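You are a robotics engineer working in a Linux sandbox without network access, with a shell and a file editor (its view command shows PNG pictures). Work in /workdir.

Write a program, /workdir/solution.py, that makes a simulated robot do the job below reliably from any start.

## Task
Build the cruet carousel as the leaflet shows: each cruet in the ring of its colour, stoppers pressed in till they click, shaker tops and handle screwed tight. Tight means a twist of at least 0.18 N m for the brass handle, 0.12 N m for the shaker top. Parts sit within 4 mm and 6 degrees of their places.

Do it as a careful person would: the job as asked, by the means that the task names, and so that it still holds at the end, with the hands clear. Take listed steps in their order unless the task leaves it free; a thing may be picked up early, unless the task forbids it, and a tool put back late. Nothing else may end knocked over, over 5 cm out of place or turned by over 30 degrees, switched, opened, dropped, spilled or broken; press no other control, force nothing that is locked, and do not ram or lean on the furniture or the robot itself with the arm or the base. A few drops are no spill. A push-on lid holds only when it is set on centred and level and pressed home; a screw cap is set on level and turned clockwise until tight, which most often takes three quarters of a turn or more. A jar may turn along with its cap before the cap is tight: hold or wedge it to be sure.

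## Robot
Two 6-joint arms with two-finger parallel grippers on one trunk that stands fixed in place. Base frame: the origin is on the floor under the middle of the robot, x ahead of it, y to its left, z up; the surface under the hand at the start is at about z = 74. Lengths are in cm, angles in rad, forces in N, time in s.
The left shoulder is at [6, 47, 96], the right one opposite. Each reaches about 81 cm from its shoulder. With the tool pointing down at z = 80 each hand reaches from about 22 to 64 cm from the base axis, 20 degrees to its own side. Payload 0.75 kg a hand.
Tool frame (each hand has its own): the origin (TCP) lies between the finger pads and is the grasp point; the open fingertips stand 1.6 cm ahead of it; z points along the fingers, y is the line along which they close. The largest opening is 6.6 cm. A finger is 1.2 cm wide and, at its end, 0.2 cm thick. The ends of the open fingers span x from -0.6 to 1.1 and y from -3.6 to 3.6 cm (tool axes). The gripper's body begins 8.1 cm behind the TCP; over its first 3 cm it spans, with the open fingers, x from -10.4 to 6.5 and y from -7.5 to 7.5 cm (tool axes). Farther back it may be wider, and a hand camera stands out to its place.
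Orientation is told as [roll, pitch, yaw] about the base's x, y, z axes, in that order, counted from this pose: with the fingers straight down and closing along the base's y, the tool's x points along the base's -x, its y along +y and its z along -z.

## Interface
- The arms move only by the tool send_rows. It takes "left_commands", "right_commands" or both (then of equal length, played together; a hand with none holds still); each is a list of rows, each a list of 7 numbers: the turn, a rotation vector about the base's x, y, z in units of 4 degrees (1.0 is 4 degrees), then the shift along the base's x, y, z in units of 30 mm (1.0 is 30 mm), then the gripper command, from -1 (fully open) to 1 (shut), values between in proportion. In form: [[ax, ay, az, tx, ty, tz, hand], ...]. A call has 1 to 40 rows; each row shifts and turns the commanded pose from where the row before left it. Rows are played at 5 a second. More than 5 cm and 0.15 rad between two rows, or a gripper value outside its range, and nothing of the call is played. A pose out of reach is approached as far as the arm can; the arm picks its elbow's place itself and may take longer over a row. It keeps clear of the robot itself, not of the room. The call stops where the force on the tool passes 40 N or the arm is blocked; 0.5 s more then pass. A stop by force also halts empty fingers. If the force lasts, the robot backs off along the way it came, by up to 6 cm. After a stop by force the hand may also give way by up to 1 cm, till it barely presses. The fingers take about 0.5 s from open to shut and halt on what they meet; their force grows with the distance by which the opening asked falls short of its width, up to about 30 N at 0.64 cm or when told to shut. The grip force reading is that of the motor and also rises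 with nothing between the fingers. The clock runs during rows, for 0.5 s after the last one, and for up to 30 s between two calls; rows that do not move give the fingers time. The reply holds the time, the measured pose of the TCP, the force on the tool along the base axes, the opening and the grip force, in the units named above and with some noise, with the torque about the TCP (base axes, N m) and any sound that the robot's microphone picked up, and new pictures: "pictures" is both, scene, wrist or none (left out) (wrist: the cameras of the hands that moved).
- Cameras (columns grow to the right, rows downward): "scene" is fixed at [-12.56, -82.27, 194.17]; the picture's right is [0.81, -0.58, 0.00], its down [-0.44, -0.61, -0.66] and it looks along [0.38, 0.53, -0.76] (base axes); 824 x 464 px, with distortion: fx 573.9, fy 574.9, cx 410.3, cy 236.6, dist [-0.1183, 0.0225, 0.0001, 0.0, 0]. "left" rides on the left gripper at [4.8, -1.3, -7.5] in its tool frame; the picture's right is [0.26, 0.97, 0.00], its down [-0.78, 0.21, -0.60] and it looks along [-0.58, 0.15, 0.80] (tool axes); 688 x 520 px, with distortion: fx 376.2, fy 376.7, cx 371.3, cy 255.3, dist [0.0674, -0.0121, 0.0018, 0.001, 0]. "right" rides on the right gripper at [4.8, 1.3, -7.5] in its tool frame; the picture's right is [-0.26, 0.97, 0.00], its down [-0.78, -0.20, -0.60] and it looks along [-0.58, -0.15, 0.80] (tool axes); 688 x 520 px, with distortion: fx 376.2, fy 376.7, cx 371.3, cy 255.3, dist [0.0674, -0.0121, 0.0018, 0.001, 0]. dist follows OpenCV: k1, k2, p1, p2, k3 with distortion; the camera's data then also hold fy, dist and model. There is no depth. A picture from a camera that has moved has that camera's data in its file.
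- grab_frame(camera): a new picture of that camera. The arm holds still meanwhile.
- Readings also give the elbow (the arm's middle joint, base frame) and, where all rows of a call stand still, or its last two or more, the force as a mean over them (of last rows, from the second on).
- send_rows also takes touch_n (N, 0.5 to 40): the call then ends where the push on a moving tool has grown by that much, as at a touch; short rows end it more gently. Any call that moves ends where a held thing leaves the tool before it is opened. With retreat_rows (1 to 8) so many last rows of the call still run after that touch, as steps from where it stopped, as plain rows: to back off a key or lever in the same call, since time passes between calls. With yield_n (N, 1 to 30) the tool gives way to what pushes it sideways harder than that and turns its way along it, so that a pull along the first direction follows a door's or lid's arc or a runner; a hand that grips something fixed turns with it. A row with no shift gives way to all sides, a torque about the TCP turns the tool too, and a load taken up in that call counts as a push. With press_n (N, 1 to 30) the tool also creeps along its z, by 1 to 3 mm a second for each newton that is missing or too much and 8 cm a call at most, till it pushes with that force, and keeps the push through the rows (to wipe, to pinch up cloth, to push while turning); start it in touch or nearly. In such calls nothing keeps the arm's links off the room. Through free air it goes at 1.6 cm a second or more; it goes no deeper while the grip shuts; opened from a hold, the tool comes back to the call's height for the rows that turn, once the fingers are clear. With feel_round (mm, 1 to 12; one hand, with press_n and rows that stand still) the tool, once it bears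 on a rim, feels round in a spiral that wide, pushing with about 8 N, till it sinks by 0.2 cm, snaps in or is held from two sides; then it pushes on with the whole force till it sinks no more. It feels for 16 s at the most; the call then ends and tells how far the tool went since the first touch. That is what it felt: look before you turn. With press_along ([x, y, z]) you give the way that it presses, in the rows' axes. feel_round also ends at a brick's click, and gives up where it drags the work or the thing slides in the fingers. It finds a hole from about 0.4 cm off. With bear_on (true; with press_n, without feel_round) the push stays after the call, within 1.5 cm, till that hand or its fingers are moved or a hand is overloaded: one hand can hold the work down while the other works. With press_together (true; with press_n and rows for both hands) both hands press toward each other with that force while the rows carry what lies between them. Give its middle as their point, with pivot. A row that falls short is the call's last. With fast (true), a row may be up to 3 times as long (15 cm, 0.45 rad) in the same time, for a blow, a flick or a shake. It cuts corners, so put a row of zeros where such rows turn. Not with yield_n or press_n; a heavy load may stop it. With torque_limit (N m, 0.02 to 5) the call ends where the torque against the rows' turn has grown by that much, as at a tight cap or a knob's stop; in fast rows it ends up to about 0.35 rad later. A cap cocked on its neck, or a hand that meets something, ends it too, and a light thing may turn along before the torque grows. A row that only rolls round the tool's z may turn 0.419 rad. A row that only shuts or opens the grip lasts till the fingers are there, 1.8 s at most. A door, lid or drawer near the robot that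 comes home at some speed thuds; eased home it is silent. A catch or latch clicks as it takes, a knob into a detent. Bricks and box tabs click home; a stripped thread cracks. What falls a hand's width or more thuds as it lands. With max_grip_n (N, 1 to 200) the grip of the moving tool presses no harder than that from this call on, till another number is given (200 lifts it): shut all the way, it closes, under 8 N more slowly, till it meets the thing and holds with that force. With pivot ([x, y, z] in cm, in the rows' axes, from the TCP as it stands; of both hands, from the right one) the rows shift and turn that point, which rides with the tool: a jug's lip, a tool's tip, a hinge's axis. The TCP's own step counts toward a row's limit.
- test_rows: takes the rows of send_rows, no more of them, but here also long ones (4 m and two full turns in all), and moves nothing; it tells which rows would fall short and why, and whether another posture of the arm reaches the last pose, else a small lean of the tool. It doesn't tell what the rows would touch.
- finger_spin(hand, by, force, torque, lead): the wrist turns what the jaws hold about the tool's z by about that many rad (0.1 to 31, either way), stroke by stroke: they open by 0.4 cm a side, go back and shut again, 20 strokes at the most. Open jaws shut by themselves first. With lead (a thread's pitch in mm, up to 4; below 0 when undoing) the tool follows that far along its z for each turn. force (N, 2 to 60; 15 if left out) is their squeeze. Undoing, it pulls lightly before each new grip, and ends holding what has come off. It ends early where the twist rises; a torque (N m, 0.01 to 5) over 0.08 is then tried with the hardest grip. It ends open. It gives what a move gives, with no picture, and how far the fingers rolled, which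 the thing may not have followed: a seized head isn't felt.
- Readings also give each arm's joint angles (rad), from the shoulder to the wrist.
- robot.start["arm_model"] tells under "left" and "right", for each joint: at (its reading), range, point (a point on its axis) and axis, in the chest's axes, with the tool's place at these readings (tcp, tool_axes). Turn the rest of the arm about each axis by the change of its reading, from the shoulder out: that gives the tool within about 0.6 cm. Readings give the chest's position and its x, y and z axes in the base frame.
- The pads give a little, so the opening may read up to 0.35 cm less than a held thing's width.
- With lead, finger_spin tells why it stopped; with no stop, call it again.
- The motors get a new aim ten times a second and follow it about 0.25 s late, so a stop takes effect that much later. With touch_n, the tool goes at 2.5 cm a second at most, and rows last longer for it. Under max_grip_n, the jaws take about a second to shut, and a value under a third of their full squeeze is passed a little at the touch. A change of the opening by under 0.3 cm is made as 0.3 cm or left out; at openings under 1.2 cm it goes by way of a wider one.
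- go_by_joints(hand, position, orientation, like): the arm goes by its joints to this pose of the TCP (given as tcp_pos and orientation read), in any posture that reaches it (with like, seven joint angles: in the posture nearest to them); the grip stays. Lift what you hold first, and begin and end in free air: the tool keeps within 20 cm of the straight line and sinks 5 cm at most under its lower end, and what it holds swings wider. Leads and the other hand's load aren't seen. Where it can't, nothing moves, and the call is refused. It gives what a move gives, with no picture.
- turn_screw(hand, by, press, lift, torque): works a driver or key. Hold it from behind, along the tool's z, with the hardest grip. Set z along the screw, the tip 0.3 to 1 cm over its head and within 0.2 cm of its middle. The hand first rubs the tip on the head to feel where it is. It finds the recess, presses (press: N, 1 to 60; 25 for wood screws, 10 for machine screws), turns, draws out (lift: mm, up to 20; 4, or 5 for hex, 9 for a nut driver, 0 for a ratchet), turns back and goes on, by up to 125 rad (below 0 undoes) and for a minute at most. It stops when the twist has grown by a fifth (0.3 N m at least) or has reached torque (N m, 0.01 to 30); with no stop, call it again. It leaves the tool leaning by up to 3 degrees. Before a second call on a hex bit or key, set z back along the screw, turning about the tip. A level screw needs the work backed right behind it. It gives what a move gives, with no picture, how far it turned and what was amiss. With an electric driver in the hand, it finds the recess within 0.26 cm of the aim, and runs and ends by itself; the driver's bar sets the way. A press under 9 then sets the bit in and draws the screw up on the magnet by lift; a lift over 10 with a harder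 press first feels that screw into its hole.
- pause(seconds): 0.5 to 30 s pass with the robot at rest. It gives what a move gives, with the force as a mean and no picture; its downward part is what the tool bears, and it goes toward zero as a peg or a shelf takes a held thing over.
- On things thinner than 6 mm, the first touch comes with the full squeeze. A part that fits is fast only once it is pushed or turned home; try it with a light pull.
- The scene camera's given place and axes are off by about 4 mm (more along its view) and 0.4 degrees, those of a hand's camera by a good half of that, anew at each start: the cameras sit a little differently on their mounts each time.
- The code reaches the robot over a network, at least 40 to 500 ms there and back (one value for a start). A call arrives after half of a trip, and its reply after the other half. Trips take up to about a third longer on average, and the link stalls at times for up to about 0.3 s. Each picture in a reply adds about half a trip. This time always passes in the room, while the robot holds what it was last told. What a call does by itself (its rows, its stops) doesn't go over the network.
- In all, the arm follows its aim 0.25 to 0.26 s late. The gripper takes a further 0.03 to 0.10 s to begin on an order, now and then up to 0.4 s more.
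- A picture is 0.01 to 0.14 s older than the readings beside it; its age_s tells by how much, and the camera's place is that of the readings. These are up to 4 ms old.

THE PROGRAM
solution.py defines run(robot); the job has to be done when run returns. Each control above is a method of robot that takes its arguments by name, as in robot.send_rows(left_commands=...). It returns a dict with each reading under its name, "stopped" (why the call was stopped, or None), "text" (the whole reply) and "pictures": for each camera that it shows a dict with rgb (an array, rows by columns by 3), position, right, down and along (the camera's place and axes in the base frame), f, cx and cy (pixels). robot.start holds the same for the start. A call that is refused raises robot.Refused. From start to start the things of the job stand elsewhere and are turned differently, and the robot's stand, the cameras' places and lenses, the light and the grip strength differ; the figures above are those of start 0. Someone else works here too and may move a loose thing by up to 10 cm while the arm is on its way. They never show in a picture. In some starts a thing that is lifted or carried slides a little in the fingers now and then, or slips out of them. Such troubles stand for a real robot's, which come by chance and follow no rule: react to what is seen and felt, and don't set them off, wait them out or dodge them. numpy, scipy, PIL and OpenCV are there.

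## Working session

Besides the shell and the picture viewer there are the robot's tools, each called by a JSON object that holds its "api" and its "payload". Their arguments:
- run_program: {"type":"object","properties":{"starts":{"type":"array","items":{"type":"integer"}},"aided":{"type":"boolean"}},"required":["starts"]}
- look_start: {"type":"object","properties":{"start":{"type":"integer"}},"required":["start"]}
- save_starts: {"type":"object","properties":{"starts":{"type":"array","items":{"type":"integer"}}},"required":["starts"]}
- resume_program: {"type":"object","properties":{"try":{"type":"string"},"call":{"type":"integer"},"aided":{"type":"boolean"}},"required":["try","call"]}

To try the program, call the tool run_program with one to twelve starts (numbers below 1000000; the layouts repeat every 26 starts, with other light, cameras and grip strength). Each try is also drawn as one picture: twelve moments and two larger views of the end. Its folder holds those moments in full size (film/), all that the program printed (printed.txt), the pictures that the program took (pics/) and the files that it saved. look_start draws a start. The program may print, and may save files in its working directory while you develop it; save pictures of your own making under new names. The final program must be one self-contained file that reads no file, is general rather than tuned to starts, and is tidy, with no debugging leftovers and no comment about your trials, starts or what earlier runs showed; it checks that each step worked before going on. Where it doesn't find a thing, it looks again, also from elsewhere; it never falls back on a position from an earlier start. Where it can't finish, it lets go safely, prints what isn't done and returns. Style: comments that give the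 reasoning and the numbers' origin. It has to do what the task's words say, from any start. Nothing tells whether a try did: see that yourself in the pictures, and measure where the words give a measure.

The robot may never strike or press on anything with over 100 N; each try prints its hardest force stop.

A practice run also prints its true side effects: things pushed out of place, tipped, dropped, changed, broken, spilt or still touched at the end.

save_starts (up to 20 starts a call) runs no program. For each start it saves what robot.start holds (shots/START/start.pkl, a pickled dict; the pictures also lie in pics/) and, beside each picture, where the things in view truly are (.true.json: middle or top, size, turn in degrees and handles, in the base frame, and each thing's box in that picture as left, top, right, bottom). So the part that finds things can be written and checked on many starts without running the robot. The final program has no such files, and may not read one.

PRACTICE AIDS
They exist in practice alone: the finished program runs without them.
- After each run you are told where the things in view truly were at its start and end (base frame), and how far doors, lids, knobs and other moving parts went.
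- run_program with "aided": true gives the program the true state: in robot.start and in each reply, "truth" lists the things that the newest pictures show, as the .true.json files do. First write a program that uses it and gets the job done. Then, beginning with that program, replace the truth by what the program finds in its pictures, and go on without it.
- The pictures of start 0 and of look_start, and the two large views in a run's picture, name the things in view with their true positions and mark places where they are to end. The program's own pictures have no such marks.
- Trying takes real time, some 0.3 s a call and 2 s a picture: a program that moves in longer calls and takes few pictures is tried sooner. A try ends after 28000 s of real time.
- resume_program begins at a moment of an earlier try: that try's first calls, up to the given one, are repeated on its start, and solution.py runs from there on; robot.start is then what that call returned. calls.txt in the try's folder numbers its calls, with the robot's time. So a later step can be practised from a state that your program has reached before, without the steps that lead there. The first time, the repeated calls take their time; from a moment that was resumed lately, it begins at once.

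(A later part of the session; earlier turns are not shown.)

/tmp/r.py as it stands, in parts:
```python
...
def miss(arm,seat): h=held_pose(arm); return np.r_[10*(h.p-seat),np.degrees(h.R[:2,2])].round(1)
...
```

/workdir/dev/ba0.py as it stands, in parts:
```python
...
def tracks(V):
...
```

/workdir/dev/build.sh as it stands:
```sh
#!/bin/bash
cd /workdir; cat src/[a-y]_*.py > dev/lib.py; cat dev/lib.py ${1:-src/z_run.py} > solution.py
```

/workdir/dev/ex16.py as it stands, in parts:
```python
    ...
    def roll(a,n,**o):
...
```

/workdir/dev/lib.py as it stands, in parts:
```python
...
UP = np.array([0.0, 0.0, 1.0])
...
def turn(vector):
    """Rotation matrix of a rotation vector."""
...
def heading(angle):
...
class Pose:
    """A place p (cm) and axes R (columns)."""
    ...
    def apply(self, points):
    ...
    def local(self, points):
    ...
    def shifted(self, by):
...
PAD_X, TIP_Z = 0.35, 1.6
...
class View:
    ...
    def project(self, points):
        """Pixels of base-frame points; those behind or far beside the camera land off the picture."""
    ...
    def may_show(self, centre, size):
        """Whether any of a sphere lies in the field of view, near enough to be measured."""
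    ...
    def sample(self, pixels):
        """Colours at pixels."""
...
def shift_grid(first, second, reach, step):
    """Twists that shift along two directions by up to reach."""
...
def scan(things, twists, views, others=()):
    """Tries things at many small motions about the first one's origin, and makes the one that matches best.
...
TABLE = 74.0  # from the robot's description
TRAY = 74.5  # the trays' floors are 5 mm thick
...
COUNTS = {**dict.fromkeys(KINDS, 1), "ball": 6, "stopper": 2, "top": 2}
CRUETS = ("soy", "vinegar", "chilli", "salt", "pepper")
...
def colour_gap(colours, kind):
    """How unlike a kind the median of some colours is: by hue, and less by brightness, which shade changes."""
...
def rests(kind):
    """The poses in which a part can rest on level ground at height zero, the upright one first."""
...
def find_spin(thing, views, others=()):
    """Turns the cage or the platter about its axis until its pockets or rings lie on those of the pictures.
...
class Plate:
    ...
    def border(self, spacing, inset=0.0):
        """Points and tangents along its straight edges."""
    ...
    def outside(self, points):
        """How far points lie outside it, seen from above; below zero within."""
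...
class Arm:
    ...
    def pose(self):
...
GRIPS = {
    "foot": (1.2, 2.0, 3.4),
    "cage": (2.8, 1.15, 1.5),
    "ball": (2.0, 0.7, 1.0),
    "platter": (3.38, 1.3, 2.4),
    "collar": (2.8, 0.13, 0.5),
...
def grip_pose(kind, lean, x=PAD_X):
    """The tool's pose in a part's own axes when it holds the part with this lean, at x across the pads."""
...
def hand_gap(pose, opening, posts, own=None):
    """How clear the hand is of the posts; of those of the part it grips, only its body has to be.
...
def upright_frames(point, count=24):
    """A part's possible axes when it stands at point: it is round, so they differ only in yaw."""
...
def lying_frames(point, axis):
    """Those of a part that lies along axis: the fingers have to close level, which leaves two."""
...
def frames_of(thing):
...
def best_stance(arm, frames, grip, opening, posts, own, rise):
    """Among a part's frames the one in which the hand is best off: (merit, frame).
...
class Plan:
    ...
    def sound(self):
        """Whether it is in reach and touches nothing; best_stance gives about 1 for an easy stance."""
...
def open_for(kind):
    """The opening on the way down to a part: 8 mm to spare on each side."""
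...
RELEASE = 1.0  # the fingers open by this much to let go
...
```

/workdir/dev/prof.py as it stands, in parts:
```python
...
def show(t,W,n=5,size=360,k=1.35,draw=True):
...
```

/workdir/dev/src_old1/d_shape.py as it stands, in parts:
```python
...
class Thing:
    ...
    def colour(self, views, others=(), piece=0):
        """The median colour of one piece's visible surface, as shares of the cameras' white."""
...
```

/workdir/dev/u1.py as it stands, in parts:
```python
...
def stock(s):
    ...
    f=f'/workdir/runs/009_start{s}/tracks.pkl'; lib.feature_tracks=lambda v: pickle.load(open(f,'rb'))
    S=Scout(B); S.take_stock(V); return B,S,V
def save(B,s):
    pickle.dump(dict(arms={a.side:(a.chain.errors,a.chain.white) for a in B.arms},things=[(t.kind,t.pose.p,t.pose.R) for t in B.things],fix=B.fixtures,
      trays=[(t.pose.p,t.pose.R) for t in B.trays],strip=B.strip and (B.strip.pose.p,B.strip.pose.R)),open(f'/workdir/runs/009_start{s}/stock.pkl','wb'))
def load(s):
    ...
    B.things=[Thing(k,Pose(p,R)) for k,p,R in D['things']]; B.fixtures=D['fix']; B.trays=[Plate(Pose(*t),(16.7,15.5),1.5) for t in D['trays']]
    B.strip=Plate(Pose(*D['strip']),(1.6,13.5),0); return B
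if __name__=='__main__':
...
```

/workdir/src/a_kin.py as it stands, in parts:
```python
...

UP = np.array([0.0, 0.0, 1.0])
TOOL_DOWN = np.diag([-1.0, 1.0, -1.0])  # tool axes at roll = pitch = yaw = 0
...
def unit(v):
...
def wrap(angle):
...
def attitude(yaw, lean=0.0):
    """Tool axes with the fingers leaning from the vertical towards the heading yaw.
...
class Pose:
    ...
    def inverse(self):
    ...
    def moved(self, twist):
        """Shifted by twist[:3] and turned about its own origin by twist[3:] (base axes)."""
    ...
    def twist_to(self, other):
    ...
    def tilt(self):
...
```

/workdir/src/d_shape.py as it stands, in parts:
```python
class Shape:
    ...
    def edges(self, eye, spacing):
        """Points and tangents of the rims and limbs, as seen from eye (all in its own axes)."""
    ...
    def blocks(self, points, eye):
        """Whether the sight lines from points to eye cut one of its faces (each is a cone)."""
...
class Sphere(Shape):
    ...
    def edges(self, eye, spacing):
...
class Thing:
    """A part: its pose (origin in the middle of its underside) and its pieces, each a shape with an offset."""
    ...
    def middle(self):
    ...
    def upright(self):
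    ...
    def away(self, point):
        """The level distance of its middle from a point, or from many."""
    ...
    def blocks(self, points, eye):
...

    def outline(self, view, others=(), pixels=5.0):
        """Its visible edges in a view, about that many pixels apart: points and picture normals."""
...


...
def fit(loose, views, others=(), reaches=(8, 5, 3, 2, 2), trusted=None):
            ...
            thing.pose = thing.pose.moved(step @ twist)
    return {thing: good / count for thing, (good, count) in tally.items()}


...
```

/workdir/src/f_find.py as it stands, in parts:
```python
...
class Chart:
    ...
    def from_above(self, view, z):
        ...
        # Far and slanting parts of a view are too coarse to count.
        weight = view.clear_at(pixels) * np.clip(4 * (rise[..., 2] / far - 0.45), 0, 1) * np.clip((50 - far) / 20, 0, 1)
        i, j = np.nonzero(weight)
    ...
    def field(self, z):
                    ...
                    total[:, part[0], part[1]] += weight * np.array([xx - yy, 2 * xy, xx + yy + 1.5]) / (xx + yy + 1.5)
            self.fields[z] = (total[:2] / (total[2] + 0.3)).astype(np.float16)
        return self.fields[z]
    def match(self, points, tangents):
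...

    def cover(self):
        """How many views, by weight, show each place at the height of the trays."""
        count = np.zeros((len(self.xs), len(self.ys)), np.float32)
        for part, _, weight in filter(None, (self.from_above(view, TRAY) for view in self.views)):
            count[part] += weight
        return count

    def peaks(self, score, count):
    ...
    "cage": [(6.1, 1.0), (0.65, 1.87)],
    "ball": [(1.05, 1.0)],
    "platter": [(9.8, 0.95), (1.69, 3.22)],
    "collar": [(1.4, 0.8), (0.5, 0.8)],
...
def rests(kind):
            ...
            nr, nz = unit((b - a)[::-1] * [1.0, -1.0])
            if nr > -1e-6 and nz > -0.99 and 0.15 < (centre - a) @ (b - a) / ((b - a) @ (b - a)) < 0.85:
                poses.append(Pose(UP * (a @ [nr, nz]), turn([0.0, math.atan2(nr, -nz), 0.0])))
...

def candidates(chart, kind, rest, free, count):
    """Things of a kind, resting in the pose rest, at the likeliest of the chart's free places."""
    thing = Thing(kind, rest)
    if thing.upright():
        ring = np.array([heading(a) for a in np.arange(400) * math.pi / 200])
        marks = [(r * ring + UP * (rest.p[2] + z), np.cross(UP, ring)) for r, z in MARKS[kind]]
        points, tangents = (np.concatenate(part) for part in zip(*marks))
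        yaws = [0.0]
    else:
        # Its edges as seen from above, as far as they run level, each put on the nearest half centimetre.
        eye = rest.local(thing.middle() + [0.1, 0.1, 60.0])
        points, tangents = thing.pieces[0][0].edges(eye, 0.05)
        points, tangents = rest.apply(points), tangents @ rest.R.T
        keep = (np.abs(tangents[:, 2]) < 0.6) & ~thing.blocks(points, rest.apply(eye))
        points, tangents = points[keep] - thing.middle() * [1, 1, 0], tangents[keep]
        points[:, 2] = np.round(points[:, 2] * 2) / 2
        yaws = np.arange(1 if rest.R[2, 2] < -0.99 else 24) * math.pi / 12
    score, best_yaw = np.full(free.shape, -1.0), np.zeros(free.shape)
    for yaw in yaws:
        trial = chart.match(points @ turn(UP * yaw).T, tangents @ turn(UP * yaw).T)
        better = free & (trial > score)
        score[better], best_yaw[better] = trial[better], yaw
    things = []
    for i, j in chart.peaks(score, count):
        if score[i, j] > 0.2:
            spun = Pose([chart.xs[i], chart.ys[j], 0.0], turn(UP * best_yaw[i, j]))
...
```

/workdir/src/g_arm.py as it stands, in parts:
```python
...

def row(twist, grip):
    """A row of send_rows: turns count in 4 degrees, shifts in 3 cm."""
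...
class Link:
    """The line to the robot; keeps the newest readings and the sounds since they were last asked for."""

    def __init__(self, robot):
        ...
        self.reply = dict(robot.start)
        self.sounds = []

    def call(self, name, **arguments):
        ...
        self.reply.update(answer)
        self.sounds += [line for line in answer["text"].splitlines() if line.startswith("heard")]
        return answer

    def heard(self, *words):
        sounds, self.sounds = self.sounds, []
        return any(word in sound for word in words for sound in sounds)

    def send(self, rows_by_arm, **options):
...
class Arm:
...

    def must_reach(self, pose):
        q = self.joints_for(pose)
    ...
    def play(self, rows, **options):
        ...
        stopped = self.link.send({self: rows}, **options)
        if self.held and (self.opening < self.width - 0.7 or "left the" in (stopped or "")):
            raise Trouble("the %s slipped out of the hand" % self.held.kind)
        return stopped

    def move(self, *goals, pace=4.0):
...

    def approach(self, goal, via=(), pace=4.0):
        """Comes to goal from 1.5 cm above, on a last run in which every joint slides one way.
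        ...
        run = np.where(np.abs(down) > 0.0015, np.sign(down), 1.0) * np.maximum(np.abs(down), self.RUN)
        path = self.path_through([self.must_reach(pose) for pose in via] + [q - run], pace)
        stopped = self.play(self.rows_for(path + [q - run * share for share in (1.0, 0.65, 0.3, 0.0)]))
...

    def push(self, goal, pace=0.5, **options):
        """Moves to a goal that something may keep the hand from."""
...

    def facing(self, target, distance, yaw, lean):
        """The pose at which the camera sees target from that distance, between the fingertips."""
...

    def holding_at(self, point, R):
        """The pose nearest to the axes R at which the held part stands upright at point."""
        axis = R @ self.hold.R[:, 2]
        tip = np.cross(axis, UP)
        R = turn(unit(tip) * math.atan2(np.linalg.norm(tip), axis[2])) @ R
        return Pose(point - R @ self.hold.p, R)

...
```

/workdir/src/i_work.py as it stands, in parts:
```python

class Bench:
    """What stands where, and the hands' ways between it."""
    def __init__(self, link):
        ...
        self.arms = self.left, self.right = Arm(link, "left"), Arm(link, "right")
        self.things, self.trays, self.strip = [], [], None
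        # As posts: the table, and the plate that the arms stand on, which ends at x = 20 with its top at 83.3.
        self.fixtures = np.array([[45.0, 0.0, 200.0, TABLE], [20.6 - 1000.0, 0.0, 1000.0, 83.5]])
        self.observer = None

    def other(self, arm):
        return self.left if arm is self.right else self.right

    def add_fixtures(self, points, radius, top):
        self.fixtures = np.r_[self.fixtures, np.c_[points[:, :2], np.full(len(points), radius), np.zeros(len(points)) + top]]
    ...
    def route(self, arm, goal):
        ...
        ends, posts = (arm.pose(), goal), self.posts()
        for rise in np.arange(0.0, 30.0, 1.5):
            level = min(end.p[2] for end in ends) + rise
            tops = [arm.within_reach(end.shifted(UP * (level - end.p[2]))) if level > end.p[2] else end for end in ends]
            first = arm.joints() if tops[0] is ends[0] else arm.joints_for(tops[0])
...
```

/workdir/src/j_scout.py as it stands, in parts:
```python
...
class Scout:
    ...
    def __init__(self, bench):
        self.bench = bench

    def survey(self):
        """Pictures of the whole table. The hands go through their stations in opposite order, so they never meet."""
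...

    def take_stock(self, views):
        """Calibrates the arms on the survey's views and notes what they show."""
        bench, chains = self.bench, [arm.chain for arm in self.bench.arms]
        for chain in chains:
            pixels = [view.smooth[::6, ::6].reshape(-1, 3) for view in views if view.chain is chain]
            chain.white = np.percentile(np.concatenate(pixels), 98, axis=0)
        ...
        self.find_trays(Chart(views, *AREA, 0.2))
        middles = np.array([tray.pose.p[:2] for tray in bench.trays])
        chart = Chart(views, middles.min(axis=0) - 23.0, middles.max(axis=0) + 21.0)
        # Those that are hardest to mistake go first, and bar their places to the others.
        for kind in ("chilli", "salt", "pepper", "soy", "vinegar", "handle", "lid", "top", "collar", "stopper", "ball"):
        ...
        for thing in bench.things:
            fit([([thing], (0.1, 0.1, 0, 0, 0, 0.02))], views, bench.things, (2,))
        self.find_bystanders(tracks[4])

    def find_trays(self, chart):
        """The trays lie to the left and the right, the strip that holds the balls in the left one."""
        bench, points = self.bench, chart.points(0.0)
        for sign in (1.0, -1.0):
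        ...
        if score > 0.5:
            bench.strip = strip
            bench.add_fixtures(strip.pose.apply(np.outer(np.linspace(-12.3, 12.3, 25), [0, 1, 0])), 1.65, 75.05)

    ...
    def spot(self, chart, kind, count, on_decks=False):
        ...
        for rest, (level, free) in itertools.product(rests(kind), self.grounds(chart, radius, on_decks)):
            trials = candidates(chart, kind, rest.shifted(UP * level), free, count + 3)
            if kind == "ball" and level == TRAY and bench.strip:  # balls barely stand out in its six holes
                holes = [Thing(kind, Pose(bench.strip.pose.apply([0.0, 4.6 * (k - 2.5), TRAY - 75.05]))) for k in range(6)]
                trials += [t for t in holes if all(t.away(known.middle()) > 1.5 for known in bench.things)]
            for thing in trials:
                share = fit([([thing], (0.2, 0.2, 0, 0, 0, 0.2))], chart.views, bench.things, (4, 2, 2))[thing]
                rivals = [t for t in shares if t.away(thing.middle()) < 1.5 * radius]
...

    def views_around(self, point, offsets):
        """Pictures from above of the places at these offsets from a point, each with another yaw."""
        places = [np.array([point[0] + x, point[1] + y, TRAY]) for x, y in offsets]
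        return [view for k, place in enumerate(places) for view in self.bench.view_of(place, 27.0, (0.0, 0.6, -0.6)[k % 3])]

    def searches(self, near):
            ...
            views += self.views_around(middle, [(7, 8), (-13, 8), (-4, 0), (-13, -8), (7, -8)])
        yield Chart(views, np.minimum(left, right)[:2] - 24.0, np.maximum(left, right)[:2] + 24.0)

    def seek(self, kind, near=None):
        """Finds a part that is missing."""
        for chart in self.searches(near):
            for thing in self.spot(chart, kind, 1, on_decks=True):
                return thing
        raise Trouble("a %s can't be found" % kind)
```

View /workdir/v/a.png

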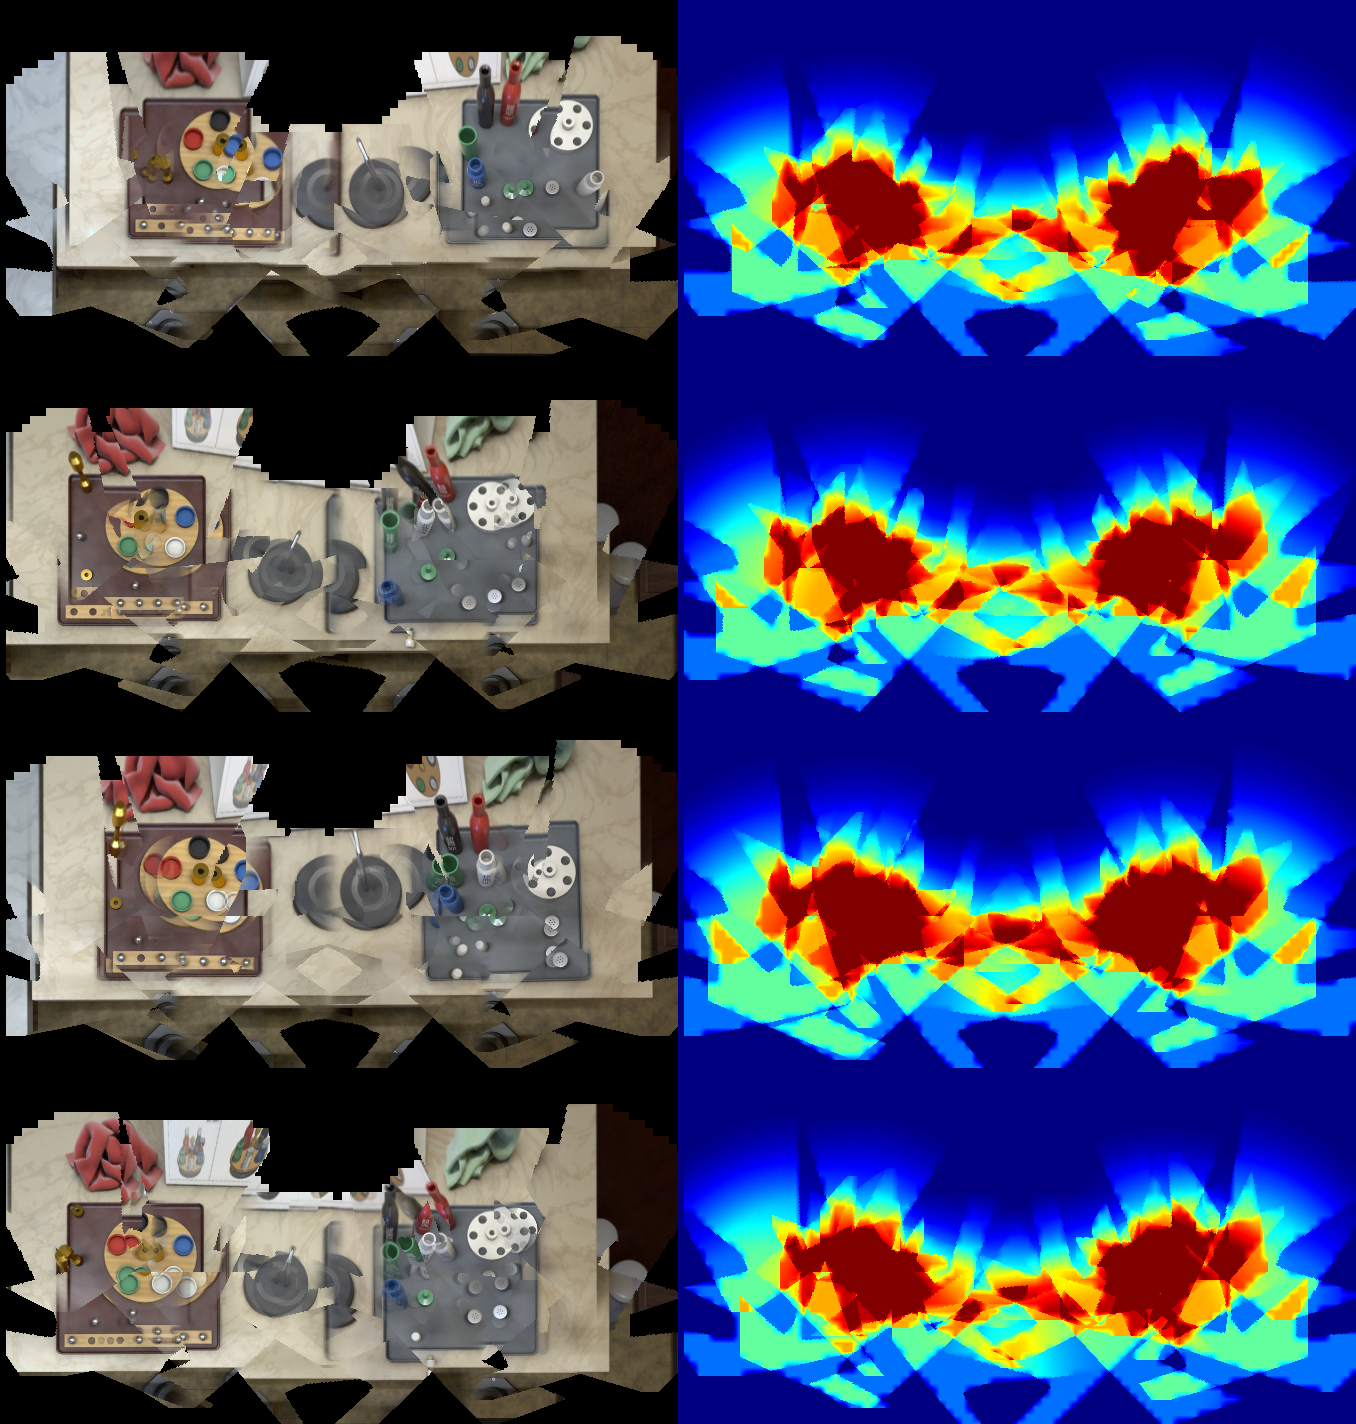

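```bash
cd /workdir && python3 - <<'E'
def sub(p,a,b,n=1):
    p='/workdir/src/'+p; s=open(p).read(); assert a in s,(p,a); open(p,'w').write(s.replace(a,b) if n==0 else s.replace(a,b,n))
sub('d_shape.py','''    def outline(self, view''','''    def glint(self, views, others=()):
        """How much a ball's mirror image of the lamp stands out, as a share of white.

        From any side that image lies at the ball's focus, half its radius above its middle.
        """
        focus, rises = self.pose.p + UP * 1.5, []
        ring = np.array([heading(a) for a in np.arange(12) * math.pi / 6])[:, :2]
        for view in views:
            if view.may_show(focus, 0.0) and self.visible(self.pose.p[None] + UP * 2.0, view, others)[0]:
                offsets = np.multiply.outer([0.0, 0.15, 0.3, 0.7], ring) * view.focal / view.pose.local(focus)[2]
                pale = (view.sample(view.project(focus) + offsets) / view.chain.white).min(axis=-1)
                rises.append(pale[:3].max() - np.percentile(pale[3], 70))
        return float(np.median(rises)) if rises else 0.0

    def outline(self, view''')
sub('d_shape.py','''    return {thing: good / count for thing, (good, count) in tally.items()}''',
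'''    # A ball mirrors its surroundings, so its faint edge says little about whether it is there.
    return {thing: thing.glint(views, others) if thing.kind == "ball" else good / count
            for thing, (good, count) in tally.items()}''')
sub('f_find.py','''    def cover(self):
        """How many views, by weight, show each place at the height of the trays."""
        count = np.zeros((len(self.xs), len(self.ys)), np.float32)
        for part, _, weight in filter(None, (self.from_above(view, TRAY) for view in self.views)):
            count[part] += weight
        return count
''','''    def glints(self, z):
        """How far small white spots on a level stand out from their surroundings, as a share of white."""
        total = np.zeros((2, len(self.xs), len(self.ys)), np.float32)
        disc = cv2.getStructuringElement(cv2.MORPH_ELLIPSE, (int(1.1 / self.cell),) * 2)
        for view in self.views:
            drawn = self.from_above(view, z)
            if drawn:
                part, colours, weight = drawn
                spots = cv2.morphologyEx((colours / view.chain.white).min(axis=2).astype(np.float32), cv2.MORPH_TOPHAT, disc)
                total[:, part[0], part[1]] += weight * np.array([spots, np.ones_like(spots)])
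        return total[0] / (total[1] + 0.15)
''')
sub('f_find.py','np.clip(4 * (rise[..., 2] / far - 0.45), 0, 1)','np.clip(2.5 * (rise[..., 2] / far - 0.35), 0, 1)')
sub('f_find.py','(total[2] + 0.3)','(total[2] + 0.15)')
sub('f_find.py','''    "ball": [(1.05, 1.0)],\n''','')
sub('f_find.py','nr > -1e-6 and nz > -0.99 and','nr > 0.1 and')
sub('f_find.py','''def candidates(chart, kind, rest, free, count):
    """Things of a kind, resting in the pose rest, at the likeliest of the chart's free places."""
    thing = Thing(kind, rest)
    if thing.upright():
        ring = np.array([heading(a) for a in np.arange(400) * math.pi / 200])
        marks = [(r * ring + UP * (rest.p[2] + z), np.cross(UP, ring)) for r, z in MARKS[kind]]
        points, tangents = (np.concatenate(part) for part in zip(*marks))
        yaws = [0.0]
    else:
        # Its edges as seen from above, as far as they run level, each put on the nearest half centimetre.
        eye = rest.local(thing.middle() + [0.1, 0.1, 60.0])
        points, tangents = thing.pieces[0][0].edges(eye, 0.05)
        points, tangents = rest.apply(points), tangents @ rest.R.T
        keep = (np.abs(tangents[:, 2]) < 0.6) & ~thing.blocks(points, rest.apply(eye))
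        points, tangents = points[keep] - thing.middle() * [1, 1, 0], tangents[keep]
        points[:, 2] = np.round(points[:, 2] * 2) / 2
        yaws = np.arange(1 if rest.R[2, 2] < -0.99 else 24) * math.pi / 12
    score, best_yaw = np.full(free.shape, -1.0), np.zeros(free.shape)
    for yaw in yaws:
        trial = chart.match(points @ turn(UP * yaw).T, tangents @ turn(UP * yaw).T)
        better = free & (trial > score)
''','''def matches(chart, thing):
    """For each yaw that matters, how well a thing at its height would show at each place of the chart."""
    rest = thing.pose
    if thing.kind == "ball":
        yield 0.0, chart.glints(rest.p[2] + 1.5)
    elif thing.upright():
        ring = np.array([heading(a) for a in np.arange(400) * math.pi / 200])
        marks = [(r * ring + UP * (rest.p[2] + z), np.cross(UP, ring)) for r, z in MARKS[thing.kind]]
        yield 0.0, chart.match(*(np.concatenate(part) for part in zip(*marks)))
    else:
        # Its edges as seen from above, as far as they run level, each put on the nearest half centimetre.
        eye = rest.local(thing.middle() + [0.1, 0.1, 60.0])
        points, tangents = thing.pieces[0][0].edges(eye, 0.05)
        points, tangents = rest.apply(points), tangents @ rest.R.T
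        keep = (np.abs(tangents[:, 2]) < 0.6) & ~thing.blocks(points, rest.apply(eye))
        points, tangents = points[keep] - thing.middle() * [1, 1, 0], tangents[keep]
        points[:, 2] = np.round(points[:, 2] * 2) / 2
        for yaw in np.arange(24) * math.pi / 12:
            yield yaw, chart.match(points @ turn(UP * yaw).T, tangents @ turn(UP * yaw).T)


def candidates(chart, kind, rest, free, count):
    """Things of a kind, resting in the pose rest, at the likeliest of the chart's free places."""
    thing = Thing(kind, rest)
    score, best_yaw = np.full(free.shape, -1.0), np.zeros(free.shape)
    for yaw, trial in matches(chart, thing):
        better = free & (trial > score)
''')
sub('f_find.py','if score[i, j] > 0.2:','if score[i, j] > 0.15:')
sub('j_scout.py','''            trials = candidates(chart, kind, rest.shifted(UP * level), free, count + 3)
            if kind == "ball" and level == TRAY and bench.strip:  # balls barely stand out in its six holes
                holes = [Thing(kind, Pose(bench.strip.pose.apply([0.0, 4.6 * (k - 2.5), TRAY - 75.05]))) for k in range(6)]
                trials += [t for t in holes if all(t.away(known.middle()) > 1.5 for known in bench.things)]
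            for thing in trials:
''','''            for thing in candidates(chart, kind, rest.shifted(UP * level), free, count + 3):
''')
sub('j_scout.py','''            bench.strip = strip\n''','')
sub('i_work.py','self.things, self.trays, self.strip = [], [], None','self.things, self.trays = [], []')
sub('j_scout.py','''        middles = np.array([tray.pose.p[:2] for tray in bench.trays])
        chart = Chart(views, middles.min(axis=0) - 23.0, middles.max(axis=0) + 21.0)
''','''        self.find_bystanders(tracks[4])
        for tray in bench.trays:  # now that it is known where they are, their corners get a look from above
            views = views + self.views_around(tray.pose.p, [(-10, 8), (11, 9), (11, -9), (-10, -8)], 31.0)
        chart = self.chart_of_table(views)
''')
sub('j_scout.py','''            fit([([thing], (0.1, 0.1, 0, 0, 0, 0.02))], views, bench.things, (2,))
        self.find_bystanders(tracks[4])
''','''            fit([([thing], (0.1, 0.1, 0, 0, 0, 0.02))], views, bench.things, (2,))
        return views
''')
sub('j_scout.py','''    def take_stock(self, views):
        """Calibrates the arms on the survey's views and notes what they show."""
        bench, chains = self.bench, [arm.chain for arm in self.bench.arms]
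''','''    def take_stock(self):
        """Calibrates the arms and notes what is on the table; returns the views that this took."""
        bench, chains, views = self.bench, [arm.chain for arm in self.bench.arms], self.survey()
''')
sub('j_scout.py','''    def views_around(self, point, offsets):''','''    def chart_of_table(self, views):
        middles = np.array([tray.pose.p[:2] for tray in self.bench.trays])
        return Chart(views, middles.min(axis=0) - 24.0, middles.max(axis=0) + 22.0)

    def views_around(self, point, offsets, distance=28.0):''')
sub('j_scout.py','view_of(place, 27.0,','view_of(place, distance,')
sub('j_scout.py','''        yield Chart(views, np.minimum(left, right)[:2] - 24.0, np.maximum(left, right)[:2] + 24.0)''','''        yield self.chart_of_table(views)''')
E
dev/build.sh /dev/null; cd dev; python3 - <<'E'
s=open('u1.py').read()
s=s.replace("S=Scout(B); S.take_stock(V); return","S=Scout(B); S.survey=lambda:V; S.views_around=lambda *a:[]; S.take_stock(); return").replace(",strip=B.strip and (B.strip.pose.p,B.strip.pose.R)","").replace("B.strip=Plate(Pose(*D['strip']),(1.6,13.5),0); ","").replace("if e>.5","if e>1.1")
open('u1.py','w').write(s)
E
(OMP_NUM_THREADS=1 python3 u1.py 0 1 3 4 9 > /tmp/a.txt 2>&1 &  OMP_NUM_THREADS=1 python3 u1.py 10 18 19 20 24 > /tmp/b.txt 2>&1; wait); cat /tmp/a.txt /tmp/b.txt
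```

```text
0 30s 21 582 foo 63/0 cag 65/0 pla 58/0 chi 60/22 sal 63/16 pep 49/11 soy 49/5 vin 56/35 han 56/17 lid 62/8 top 62/7 top 64/6 col 59/7 sto 63/4 sto 62/8 bal 84/13 bal 83/10 bal 84/10 bal 82/13 bal 77/11 bal 74/9
1 27s 20 589 foo 65/0 cag 68/0 pla 59/0 chi 62/29 sal 56/11 pep 49/7 soy 48/12 vin 57/24 han 62/15 lid 56/6 top 64/8 top 47/10 col 68/6 sto 67/5 sto 60/3 bal 76/12 bal 76/15 bal 75/9 bal 75/12 bal 73/8
3 60s 20 590 foo 57/0 cag 58/0 pla 62/0 chi 48/12 sal 59/13 pep 47/7 vin 51/40 han 62/9 lid 54/8 top 58/6 top 55/11 col 63/12 sto 55/6 sto(L) 46/6 bal 82/12 bal 81/8 bal 82/8 bal 80/8 bal 81/17 bal 79/6
4 23s 21 588 foo 58/0 cag 58/0 pla 57/0 chi 56/14 sal 55/6 pep 48/7 soy 53/9 vin 54/20 han 59/22 lid 56/5 top 66/6 top 52/16 col 57/32 sto 67/4 sto 61/3 bal 91/5 bal 89/13 bal 87/13 bal 86/10 bal 87/13 bal 84/6
9 23s 21 584 foo 57/0 cag 64/0 pla 54/0 chi 57/19 sal 55/13 pep 55/6 soy 51/10 vin 58/40 han 55/16 lid 49/6 top 59/7 top 59/11 col 56/20 sto 67/7 sto 65/5 bal 67/8 bal 66/8 bal 66/11 bal 65/9 bal 63/9 bal 63/8
10 45s 20 559 foo 60/0 cag 58/0 pla 62/0 chi 54/14 sal 61/14 pep 50/6 vin 53/36 han 63/9 lid 55/10 top 58/11 top 61/5 col 66/29 sto 56/4 sto(L) 45/10 bal 67/9 bal 67/6 bal 67/10 bal 66/12 bal 66/5 bal 68/13
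18 54s 21 568 foo 62/0 cag 67/0 pla 62/0 chi 58/24 sal 63/15 pep 45/6 soy 48/6 vin 54/29 han 63/22 lid 53/6 top 63/3 top 60/10 col 64/13 sto 52/3 sto(L) 41/5 bal 98/12 bal 98/7 bal 97/6 bal 96/8 bal 92/3 bal 91/10
19 14s 21 589 foo 60/0 cag 71/0 pla 64/0 chi 63/19 sal 68/14 pep 51/10 soy 52/9 vin 57/20 han 57/18 lid 59/4 top 69/5 top 59/12 col 67/12 sto 72/5 sto 66/2 bal 85/8 bal 81/6 bal 81/11 bal 81/4 bal 78/9 bal 78/8
20 62s 21 573 foo 57/0 cag 56/0 pla 60/0 chi 61/19 sal 54/9 pep 49/16 soy 47/10 vin 50/17 han 62/23 lid 58/6 top 62/6 top 65/11 col 64/23 sto 57/5 sto(L) 43/10 bal 100/14 bal 100/8 bal 98/8 bal 94/12 bal 93/9 bal 87/16
24 23s 21 597 foo 65/0 cag 64/0 pla 55/0 chi 58/23 sal 61/14 pep 51/6 soy 49/7 vin 56/24 han 59/17 lid 53/8 top 63/9 top 62/40 col 61/12 sto 55/10 sto 46/2 bal 72/5 bal 71/10 bal 71/8 bal 71/18 bal 68/17 bal 65/8
```

```bash
cd /workdir && cat > src/k_carousel.py <<'E'


# Per kind (cm): the height of its seat over its host's underside, the heights over the seat at which
# it can catch on the way down, how high it stays when merely set on, and how well it has to be lined up.
FITS = {
    "cage": (1.55, (7.6, 5.3), 0.0, 0.14),
    "ball": (0.0, (1.0,), 0.0, 0.2),
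    "platter": (3.55, (5.6, 3.3), 0.0, 0.14),
    "collar": (6.88, (2.27,), 0.0, 0.09),
    "handle": (7.68, (1.47,), 0.74, 0.09),
    **dict.fromkeys(CRUETS, (1.03, (0.77,), 0.0, 0.14)),
    "lid": (4.12, (0.68,), 0.0, 0.09),
    "stopper": (6.72, (0.9,), 0.1, 0.09),
    "top": (4.66, (1.34,), 0.51, 0.09),
}
HOSTS = {"lid": ("chilli",), "stopper": ("soy", "vinegar"), "top": ("salt", "pepper")}


class Seat:
    """The place of one part on its host."""

    def __init__(self, kind, host, offset):
        height, self.catches, self.proud, self.tolerance = FITS[kind]
        self.host, self.offset = host, offset + UP * height
        # It is pushed a little onto its rest; a ball is dropped, as the fingers reach below its middle.
        self.lowest = 0.4 if kind == "ball" else self.proud - 0.25

    def place(self, above=0.0):
        return self.host.pose.apply(self.offset) + UP * above

    def holds(self, thing):
        """Whether a thing sits in it: by the task's 4 mm and 6 degrees, but for a thread not yet screwed down."""
        x, y, z = thing.pose.p - self.place()
        return math.hypot(x, y) < 0.4 and -0.3 < z < self.proud + 0.3 and thing.pose.tilt() < 0.1


class Carousel:
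    """The foot and the parts on it. They are taken to spin as one with the rotor: the cage, later the platter."""

    def __init__(self, bench, foot):
        self.bench, self.foot = bench, foot
        self.seats = {}
        self.rotor = None
        self.rings = None  # the cruet that belongs in each of the platter's rings

    def parts(self):
        return [self.foot, *self.seats]

    def open_seats(self, kind):
        if kind == "ball":
            spots = [(self.rotor, offset) for _, offset in self.rotor.pieces[1:]]
        elif kind in CRUETS:
            spots = [(self.rotor, self.rotor.pieces[1 + self.rings.index(kind)][1])]
        else:
            spots = [(part, np.zeros(3)) for part in self.parts() if part.kind in HOSTS.get(kind, ("foot",))]
        taken = [seat.place() for part, seat in self.seats.items() if part.kind == kind]
        seats = [Seat(kind, *spot) for spot in spots]
        return [seat for seat in seats if all(np.linalg.norm(seat.place() - place) > 1.0 for place in taken)]

    def add(self, thing, seat):
        if thing.kind in DECKS:
            for hidden in self.seats:  # the platter covers the cage and the balls for good
                self.bench.things.remove(hidden)
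            self.seats, self.rotor, self.foot.pose.R = {}, thing, thing.pose.R
        self.seats[thing] = seat
        self.arrange()

    def arrange(self, spin=0.0):
        """Stands the foot level on the table, spun on by an angle, and puts each part at its seat."""
        x, y, _ = self.foot.pose.p
        R = turn(UP * (math.atan2(self.foot.pose.R[1, 0], self.foot.pose.R[0, 0]) + spin))
        self.foot.pose = Pose([x, y, TABLE], R)
        for thing, seat in self.seats.items():
            thing.pose = Pose(seat.place(seat.proud), R)

    def see(self, views, reach=0.0):
        """Finds its spin, and its place within reach of where it was; returns the share of edges that show."""
        self.arrange()
        parts, things = self.parts(), self.bench.things
        if reach:
            scan(parts, shift_grid(X_AXIS, Y_AXIS, reach, 0.1), views, things)
        if self.rotor:
            half_pitch = math.pi / (len(self.rotor.pieces) - 1)
            scan(parts, np.outer(np.arange(-half_pitch, half_pitch, 0.008), [0, 0, 0, 0, 0, 1]), views, things)
        if self.rings:
            self.count_rings(views)
        return fit([(parts, (0.2, 0.2, 0.05, 0.01, 0.01, 0.02))], views, things, (5, 3, 2), views[0])[self.rotor or self.foot]

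    def ring_gaps(self, views, kinds):
        """For each ring, how unlike each of these cruets its colour is; zeros for one that does not show."""
        colours = [self.rotor.colours(views, self.bench.things, piece) for piece in range(1, 6)]
        return np.array([[colour_gap(own, kind) if len(own) > 8 else 0.0 for kind in kinds] for own in colours])

    def read_rings(self, views):
        """Gives each ring the cruet of its colour."""
        gaps = self.ring_gaps(views, CRUETS)
        rings, cruets = linear_sum_assignment(gaps)
        if not (gaps.any(axis=1) & (gaps[rings, cruets] < 0.8)).all():
            raise Trouble("the rings' colours are unclear")
        self.rings = [CRUETS[k] for k in cruets]

    def count_rings(self, views):
        """Edges tell the spin only up to a fifth of a turn; the rings' colours tell the rest."""
        gaps = self.ring_gaps(views, self.rings)
        costs = [np.trace(np.roll(gaps, -fifths, axis=0)) for fifths in range(5)]
        if min(costs) < costs[0] - 0.8:
            self.arrange(np.argmin(costs) * 2 * math.pi / 5)

    def spin_to_face(self, point, arm):
        """The spin that brings a point on the rotor nearest to an arm."""
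        x, y, _ = point - self.foot.pose.p
        return wrap(arm.bearing(self.foot.pose.p) + math.pi - math.atan2(y, x))
E
cat > src/l_hands.py <<'E'


SEEN = 0.25  # the share of its edges that a part shows at least in a single close view
OVER_TRAYS = TRAY + 9.0 + TIP_Z  # at this height the fingertips pass over the tallest loose part


def slides(tool, part, reach, swing):
    """The twists by which a part can have slid between the pads: along them, and about the line between them."""
    spins = np.outer(np.arange(-round(swing / 0.08), round(swing / 0.08) + 1) * 0.08, tool.R[:, 1])
    shifts = shift_grid(tool.R[:, 0], tool.R[:, 2], reach, max(0.07, reach / 10))
    return np.concatenate([shifts + np.r_[np.cross(spin, part.pose.p - tool.p), spin] for spin in spins])


def swung(pose, centre, angle):
    """A pose turned about the upright line through centre."""
    R = turn(UP * angle)
    return Pose(centre - R @ centre, R) @ pose


class Hands:
    """Taking parts, and putting them down or into their seats."""

    def __init__(self, bench, scout, carousel):
        self.bench, self.scout, self.carousel = bench, scout, carousel

    def hover(self, arm, goal):
        """Takes the empty hand to well above a pose."""
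        top = self.bench.clear_above(arm, goal)
        self.bench.travel(arm, arm.within_reach(top.shifted(UP * max(0.0, OVER_TRAYS - top.p[2]))))

    def sight(self, thing, views, reach=0.6):
        """Finds a loose part close to where it was. If it is not there, it counts as missing."""
        things = self.bench.things
        if thing.kind != "ball":
            scan([thing], shift_grid(X_AXIS, Y_AXIS, reach, 0.08), views, things)
        if len(thing.pieces) > 1:
            find_spin(thing, views)
        share = fit([([thing], (0.25, 0.25, 0, 0, 0, 0.08))], views, things)[thing]
        if share < SEEN or not self.scout.looks_right(thing, views):
            self.scout.miss(thing)
            raise Trouble("the %s is not where it was" % thing.kind)

    def see_carousel(self, views):
        if self.carousel.see(views) < SEEN and self.carousel.see(views, 2.5) < SEEN:
            self.scout.lost_carousel = True
            raise Trouble("the carousel is not where it was")

    def close_on(self, arm, kind, goal):
        """Lowers the open hand onto a part and grips it."""
        for pose in (arm.within_reach(self.bench.clear_above(arm, goal)), goal.shifted(UP * 0.3)):
            if arm.pose().p[2] > pose.p[2] and arm.push(pose, pace=1.5, touch_n=20):
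                raise Trouble("the hand met something on its way down to the %s" % kind)
        arm.push(goal, pace=0.3)
        arm.shut(20 if kind == "ball" else 30)  # a harder grip can squirt a ball out
        if abs(arm.opening - GRIPS[kind][0] + 0.15) > 0.4:
            raise Trouble("the fingers missed the %s" % kind)

    def pick(self, thing, plan):
        arm, bench = plan.arm, self.bench
        bench.make_way(arm, thing.middle())
        arm.ask_opening(open_for(thing.kind))
        self.hover(arm, plan.take @ plan.grip)
        self.sight(thing, [arm.look()])
        frame = min(frames_of(thing), key=lambda f: np.linalg.norm(f.R - plan.take.R))
        self.close_on(arm, thing.kind, frame @ plan.grip)
        arm.held, arm.hold, arm.width = thing, arm.pose().inverse() @ thing.pose, arm.opening
        arm.hold.p[1] -= arm.hold.apply(UP * GRIPS[thing.kind][2])[1]  # the fingers have centred it
        bench.rise(arm)

    def let_go(self, arm):
        arm.relax()
        if arm.held:
            arm.held.pose, arm.held = arm.held_pose(), None
        arm.set_opening(arm.opening + RELEASE)
        self.bench.rise(arm)

    def look(self, arm, host=None):
        """Measures how the part lies in the hand and, in the same pictures, where its host is."""
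        views, things, part = self.bench.views(arm), self.bench.things, arm.held
        loose = [([part], (0.1, 0.1, 0.1, 0.03, 0.03, 0.03))]
        if host:
            self.see_carousel(views)
            loose.append((self.carousel.parts(), (0.05, 0.05, 0.03, 0.003, 0.003, 0.01)))
            if host.kind in CRUETS:  # it has 1.3 mm of play in its ring
                scan([host], shift_grid(X_AXIS, Y_AXIS, 0.22, 0.05), views, things)
                loose.append(([host], (0.08, 0.08, 0.03, 0.005, 0.005, 0)))
        tool = views[0].tool
        for reach, swing in ((0.4, 0.0), (1.2, 0.5)):
            part.pose = tool @ arm.hold
            if part.kind != "ball":
                scan([part], slides(tool, part, reach, swing), views, things)
            if fit(loose, views, things, (4, 3, 2, 2), views[0])[part] > SEEN:
                arm.hold = tool.inverse() @ part.pose
                return
        raise Trouble("the %s does not lie in the hand as it should" % part.kind)

    def line_up(self, arm, goal, tolerance):
        """Comes to goal again and again till friction happens to leave the part close enough above its place."""
        for count in range(2, 9):
            arm.approach(goal, pace=1.5)
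            if np.linalg.norm((arm.held_pose().p - goal.apply(arm.hold.p))[:2]) < tolerance:
                break
            # Chance and a steady error both play in: aim off by a shrinking share of each miss.
            arm.strain = (1 - 1 / count) * (arm.aim - arm.joints())

    def passes(self, arm, seat, R, catch, aside):
        """Pushes the part 5 mm past a height at which it could catch; tells whether it went."""
        arm.push(arm.holding_at(seat.place(catch - 0.5) + aside, R), pace=0.5)
        x, y, z = arm.held_pose().p - seat.place()
        return z < catch - 0.17 and math.hypot(x, y) < 0.5

    def insert(self, arm, seat, R):
        """Brings the held part into its seat, with the hand's axes near R."""
        bench, entry = self.bench, seat.catches[0]
        near = arm.holding_at(seat.place(entry + 2.5), R)
        bench.watch(arm, seat.place(entry), [near.shifted(-UP * 2.0), near.shifted(UP * 4.0)])
        top = arm.within_reach(bench.clear_above(arm, near))
        bench.travel(arm, top)
        if top.p[2] > near.p[2] + 0.6:  # the way down passes close by other parts
            self.look(arm, seat.host)
        for attempt in range(7):
            arm.approach(arm.holding_at(seat.place(entry + 1.0), R), pace=1.5)
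            self.look(arm, seat.host)
            # After two failures the pictures may be off by a millimetre: try all round.
            aside = heading(2.4 * attempt) * (0.12 if attempt > 1 else 0.0)
            self.line_up(arm, arm.holding_at(seat.place(entry + 0.35) + aside, R), seat.tolerance)
            if all(self.passes(arm, seat, R, catch, aside) for catch in seat.catches):
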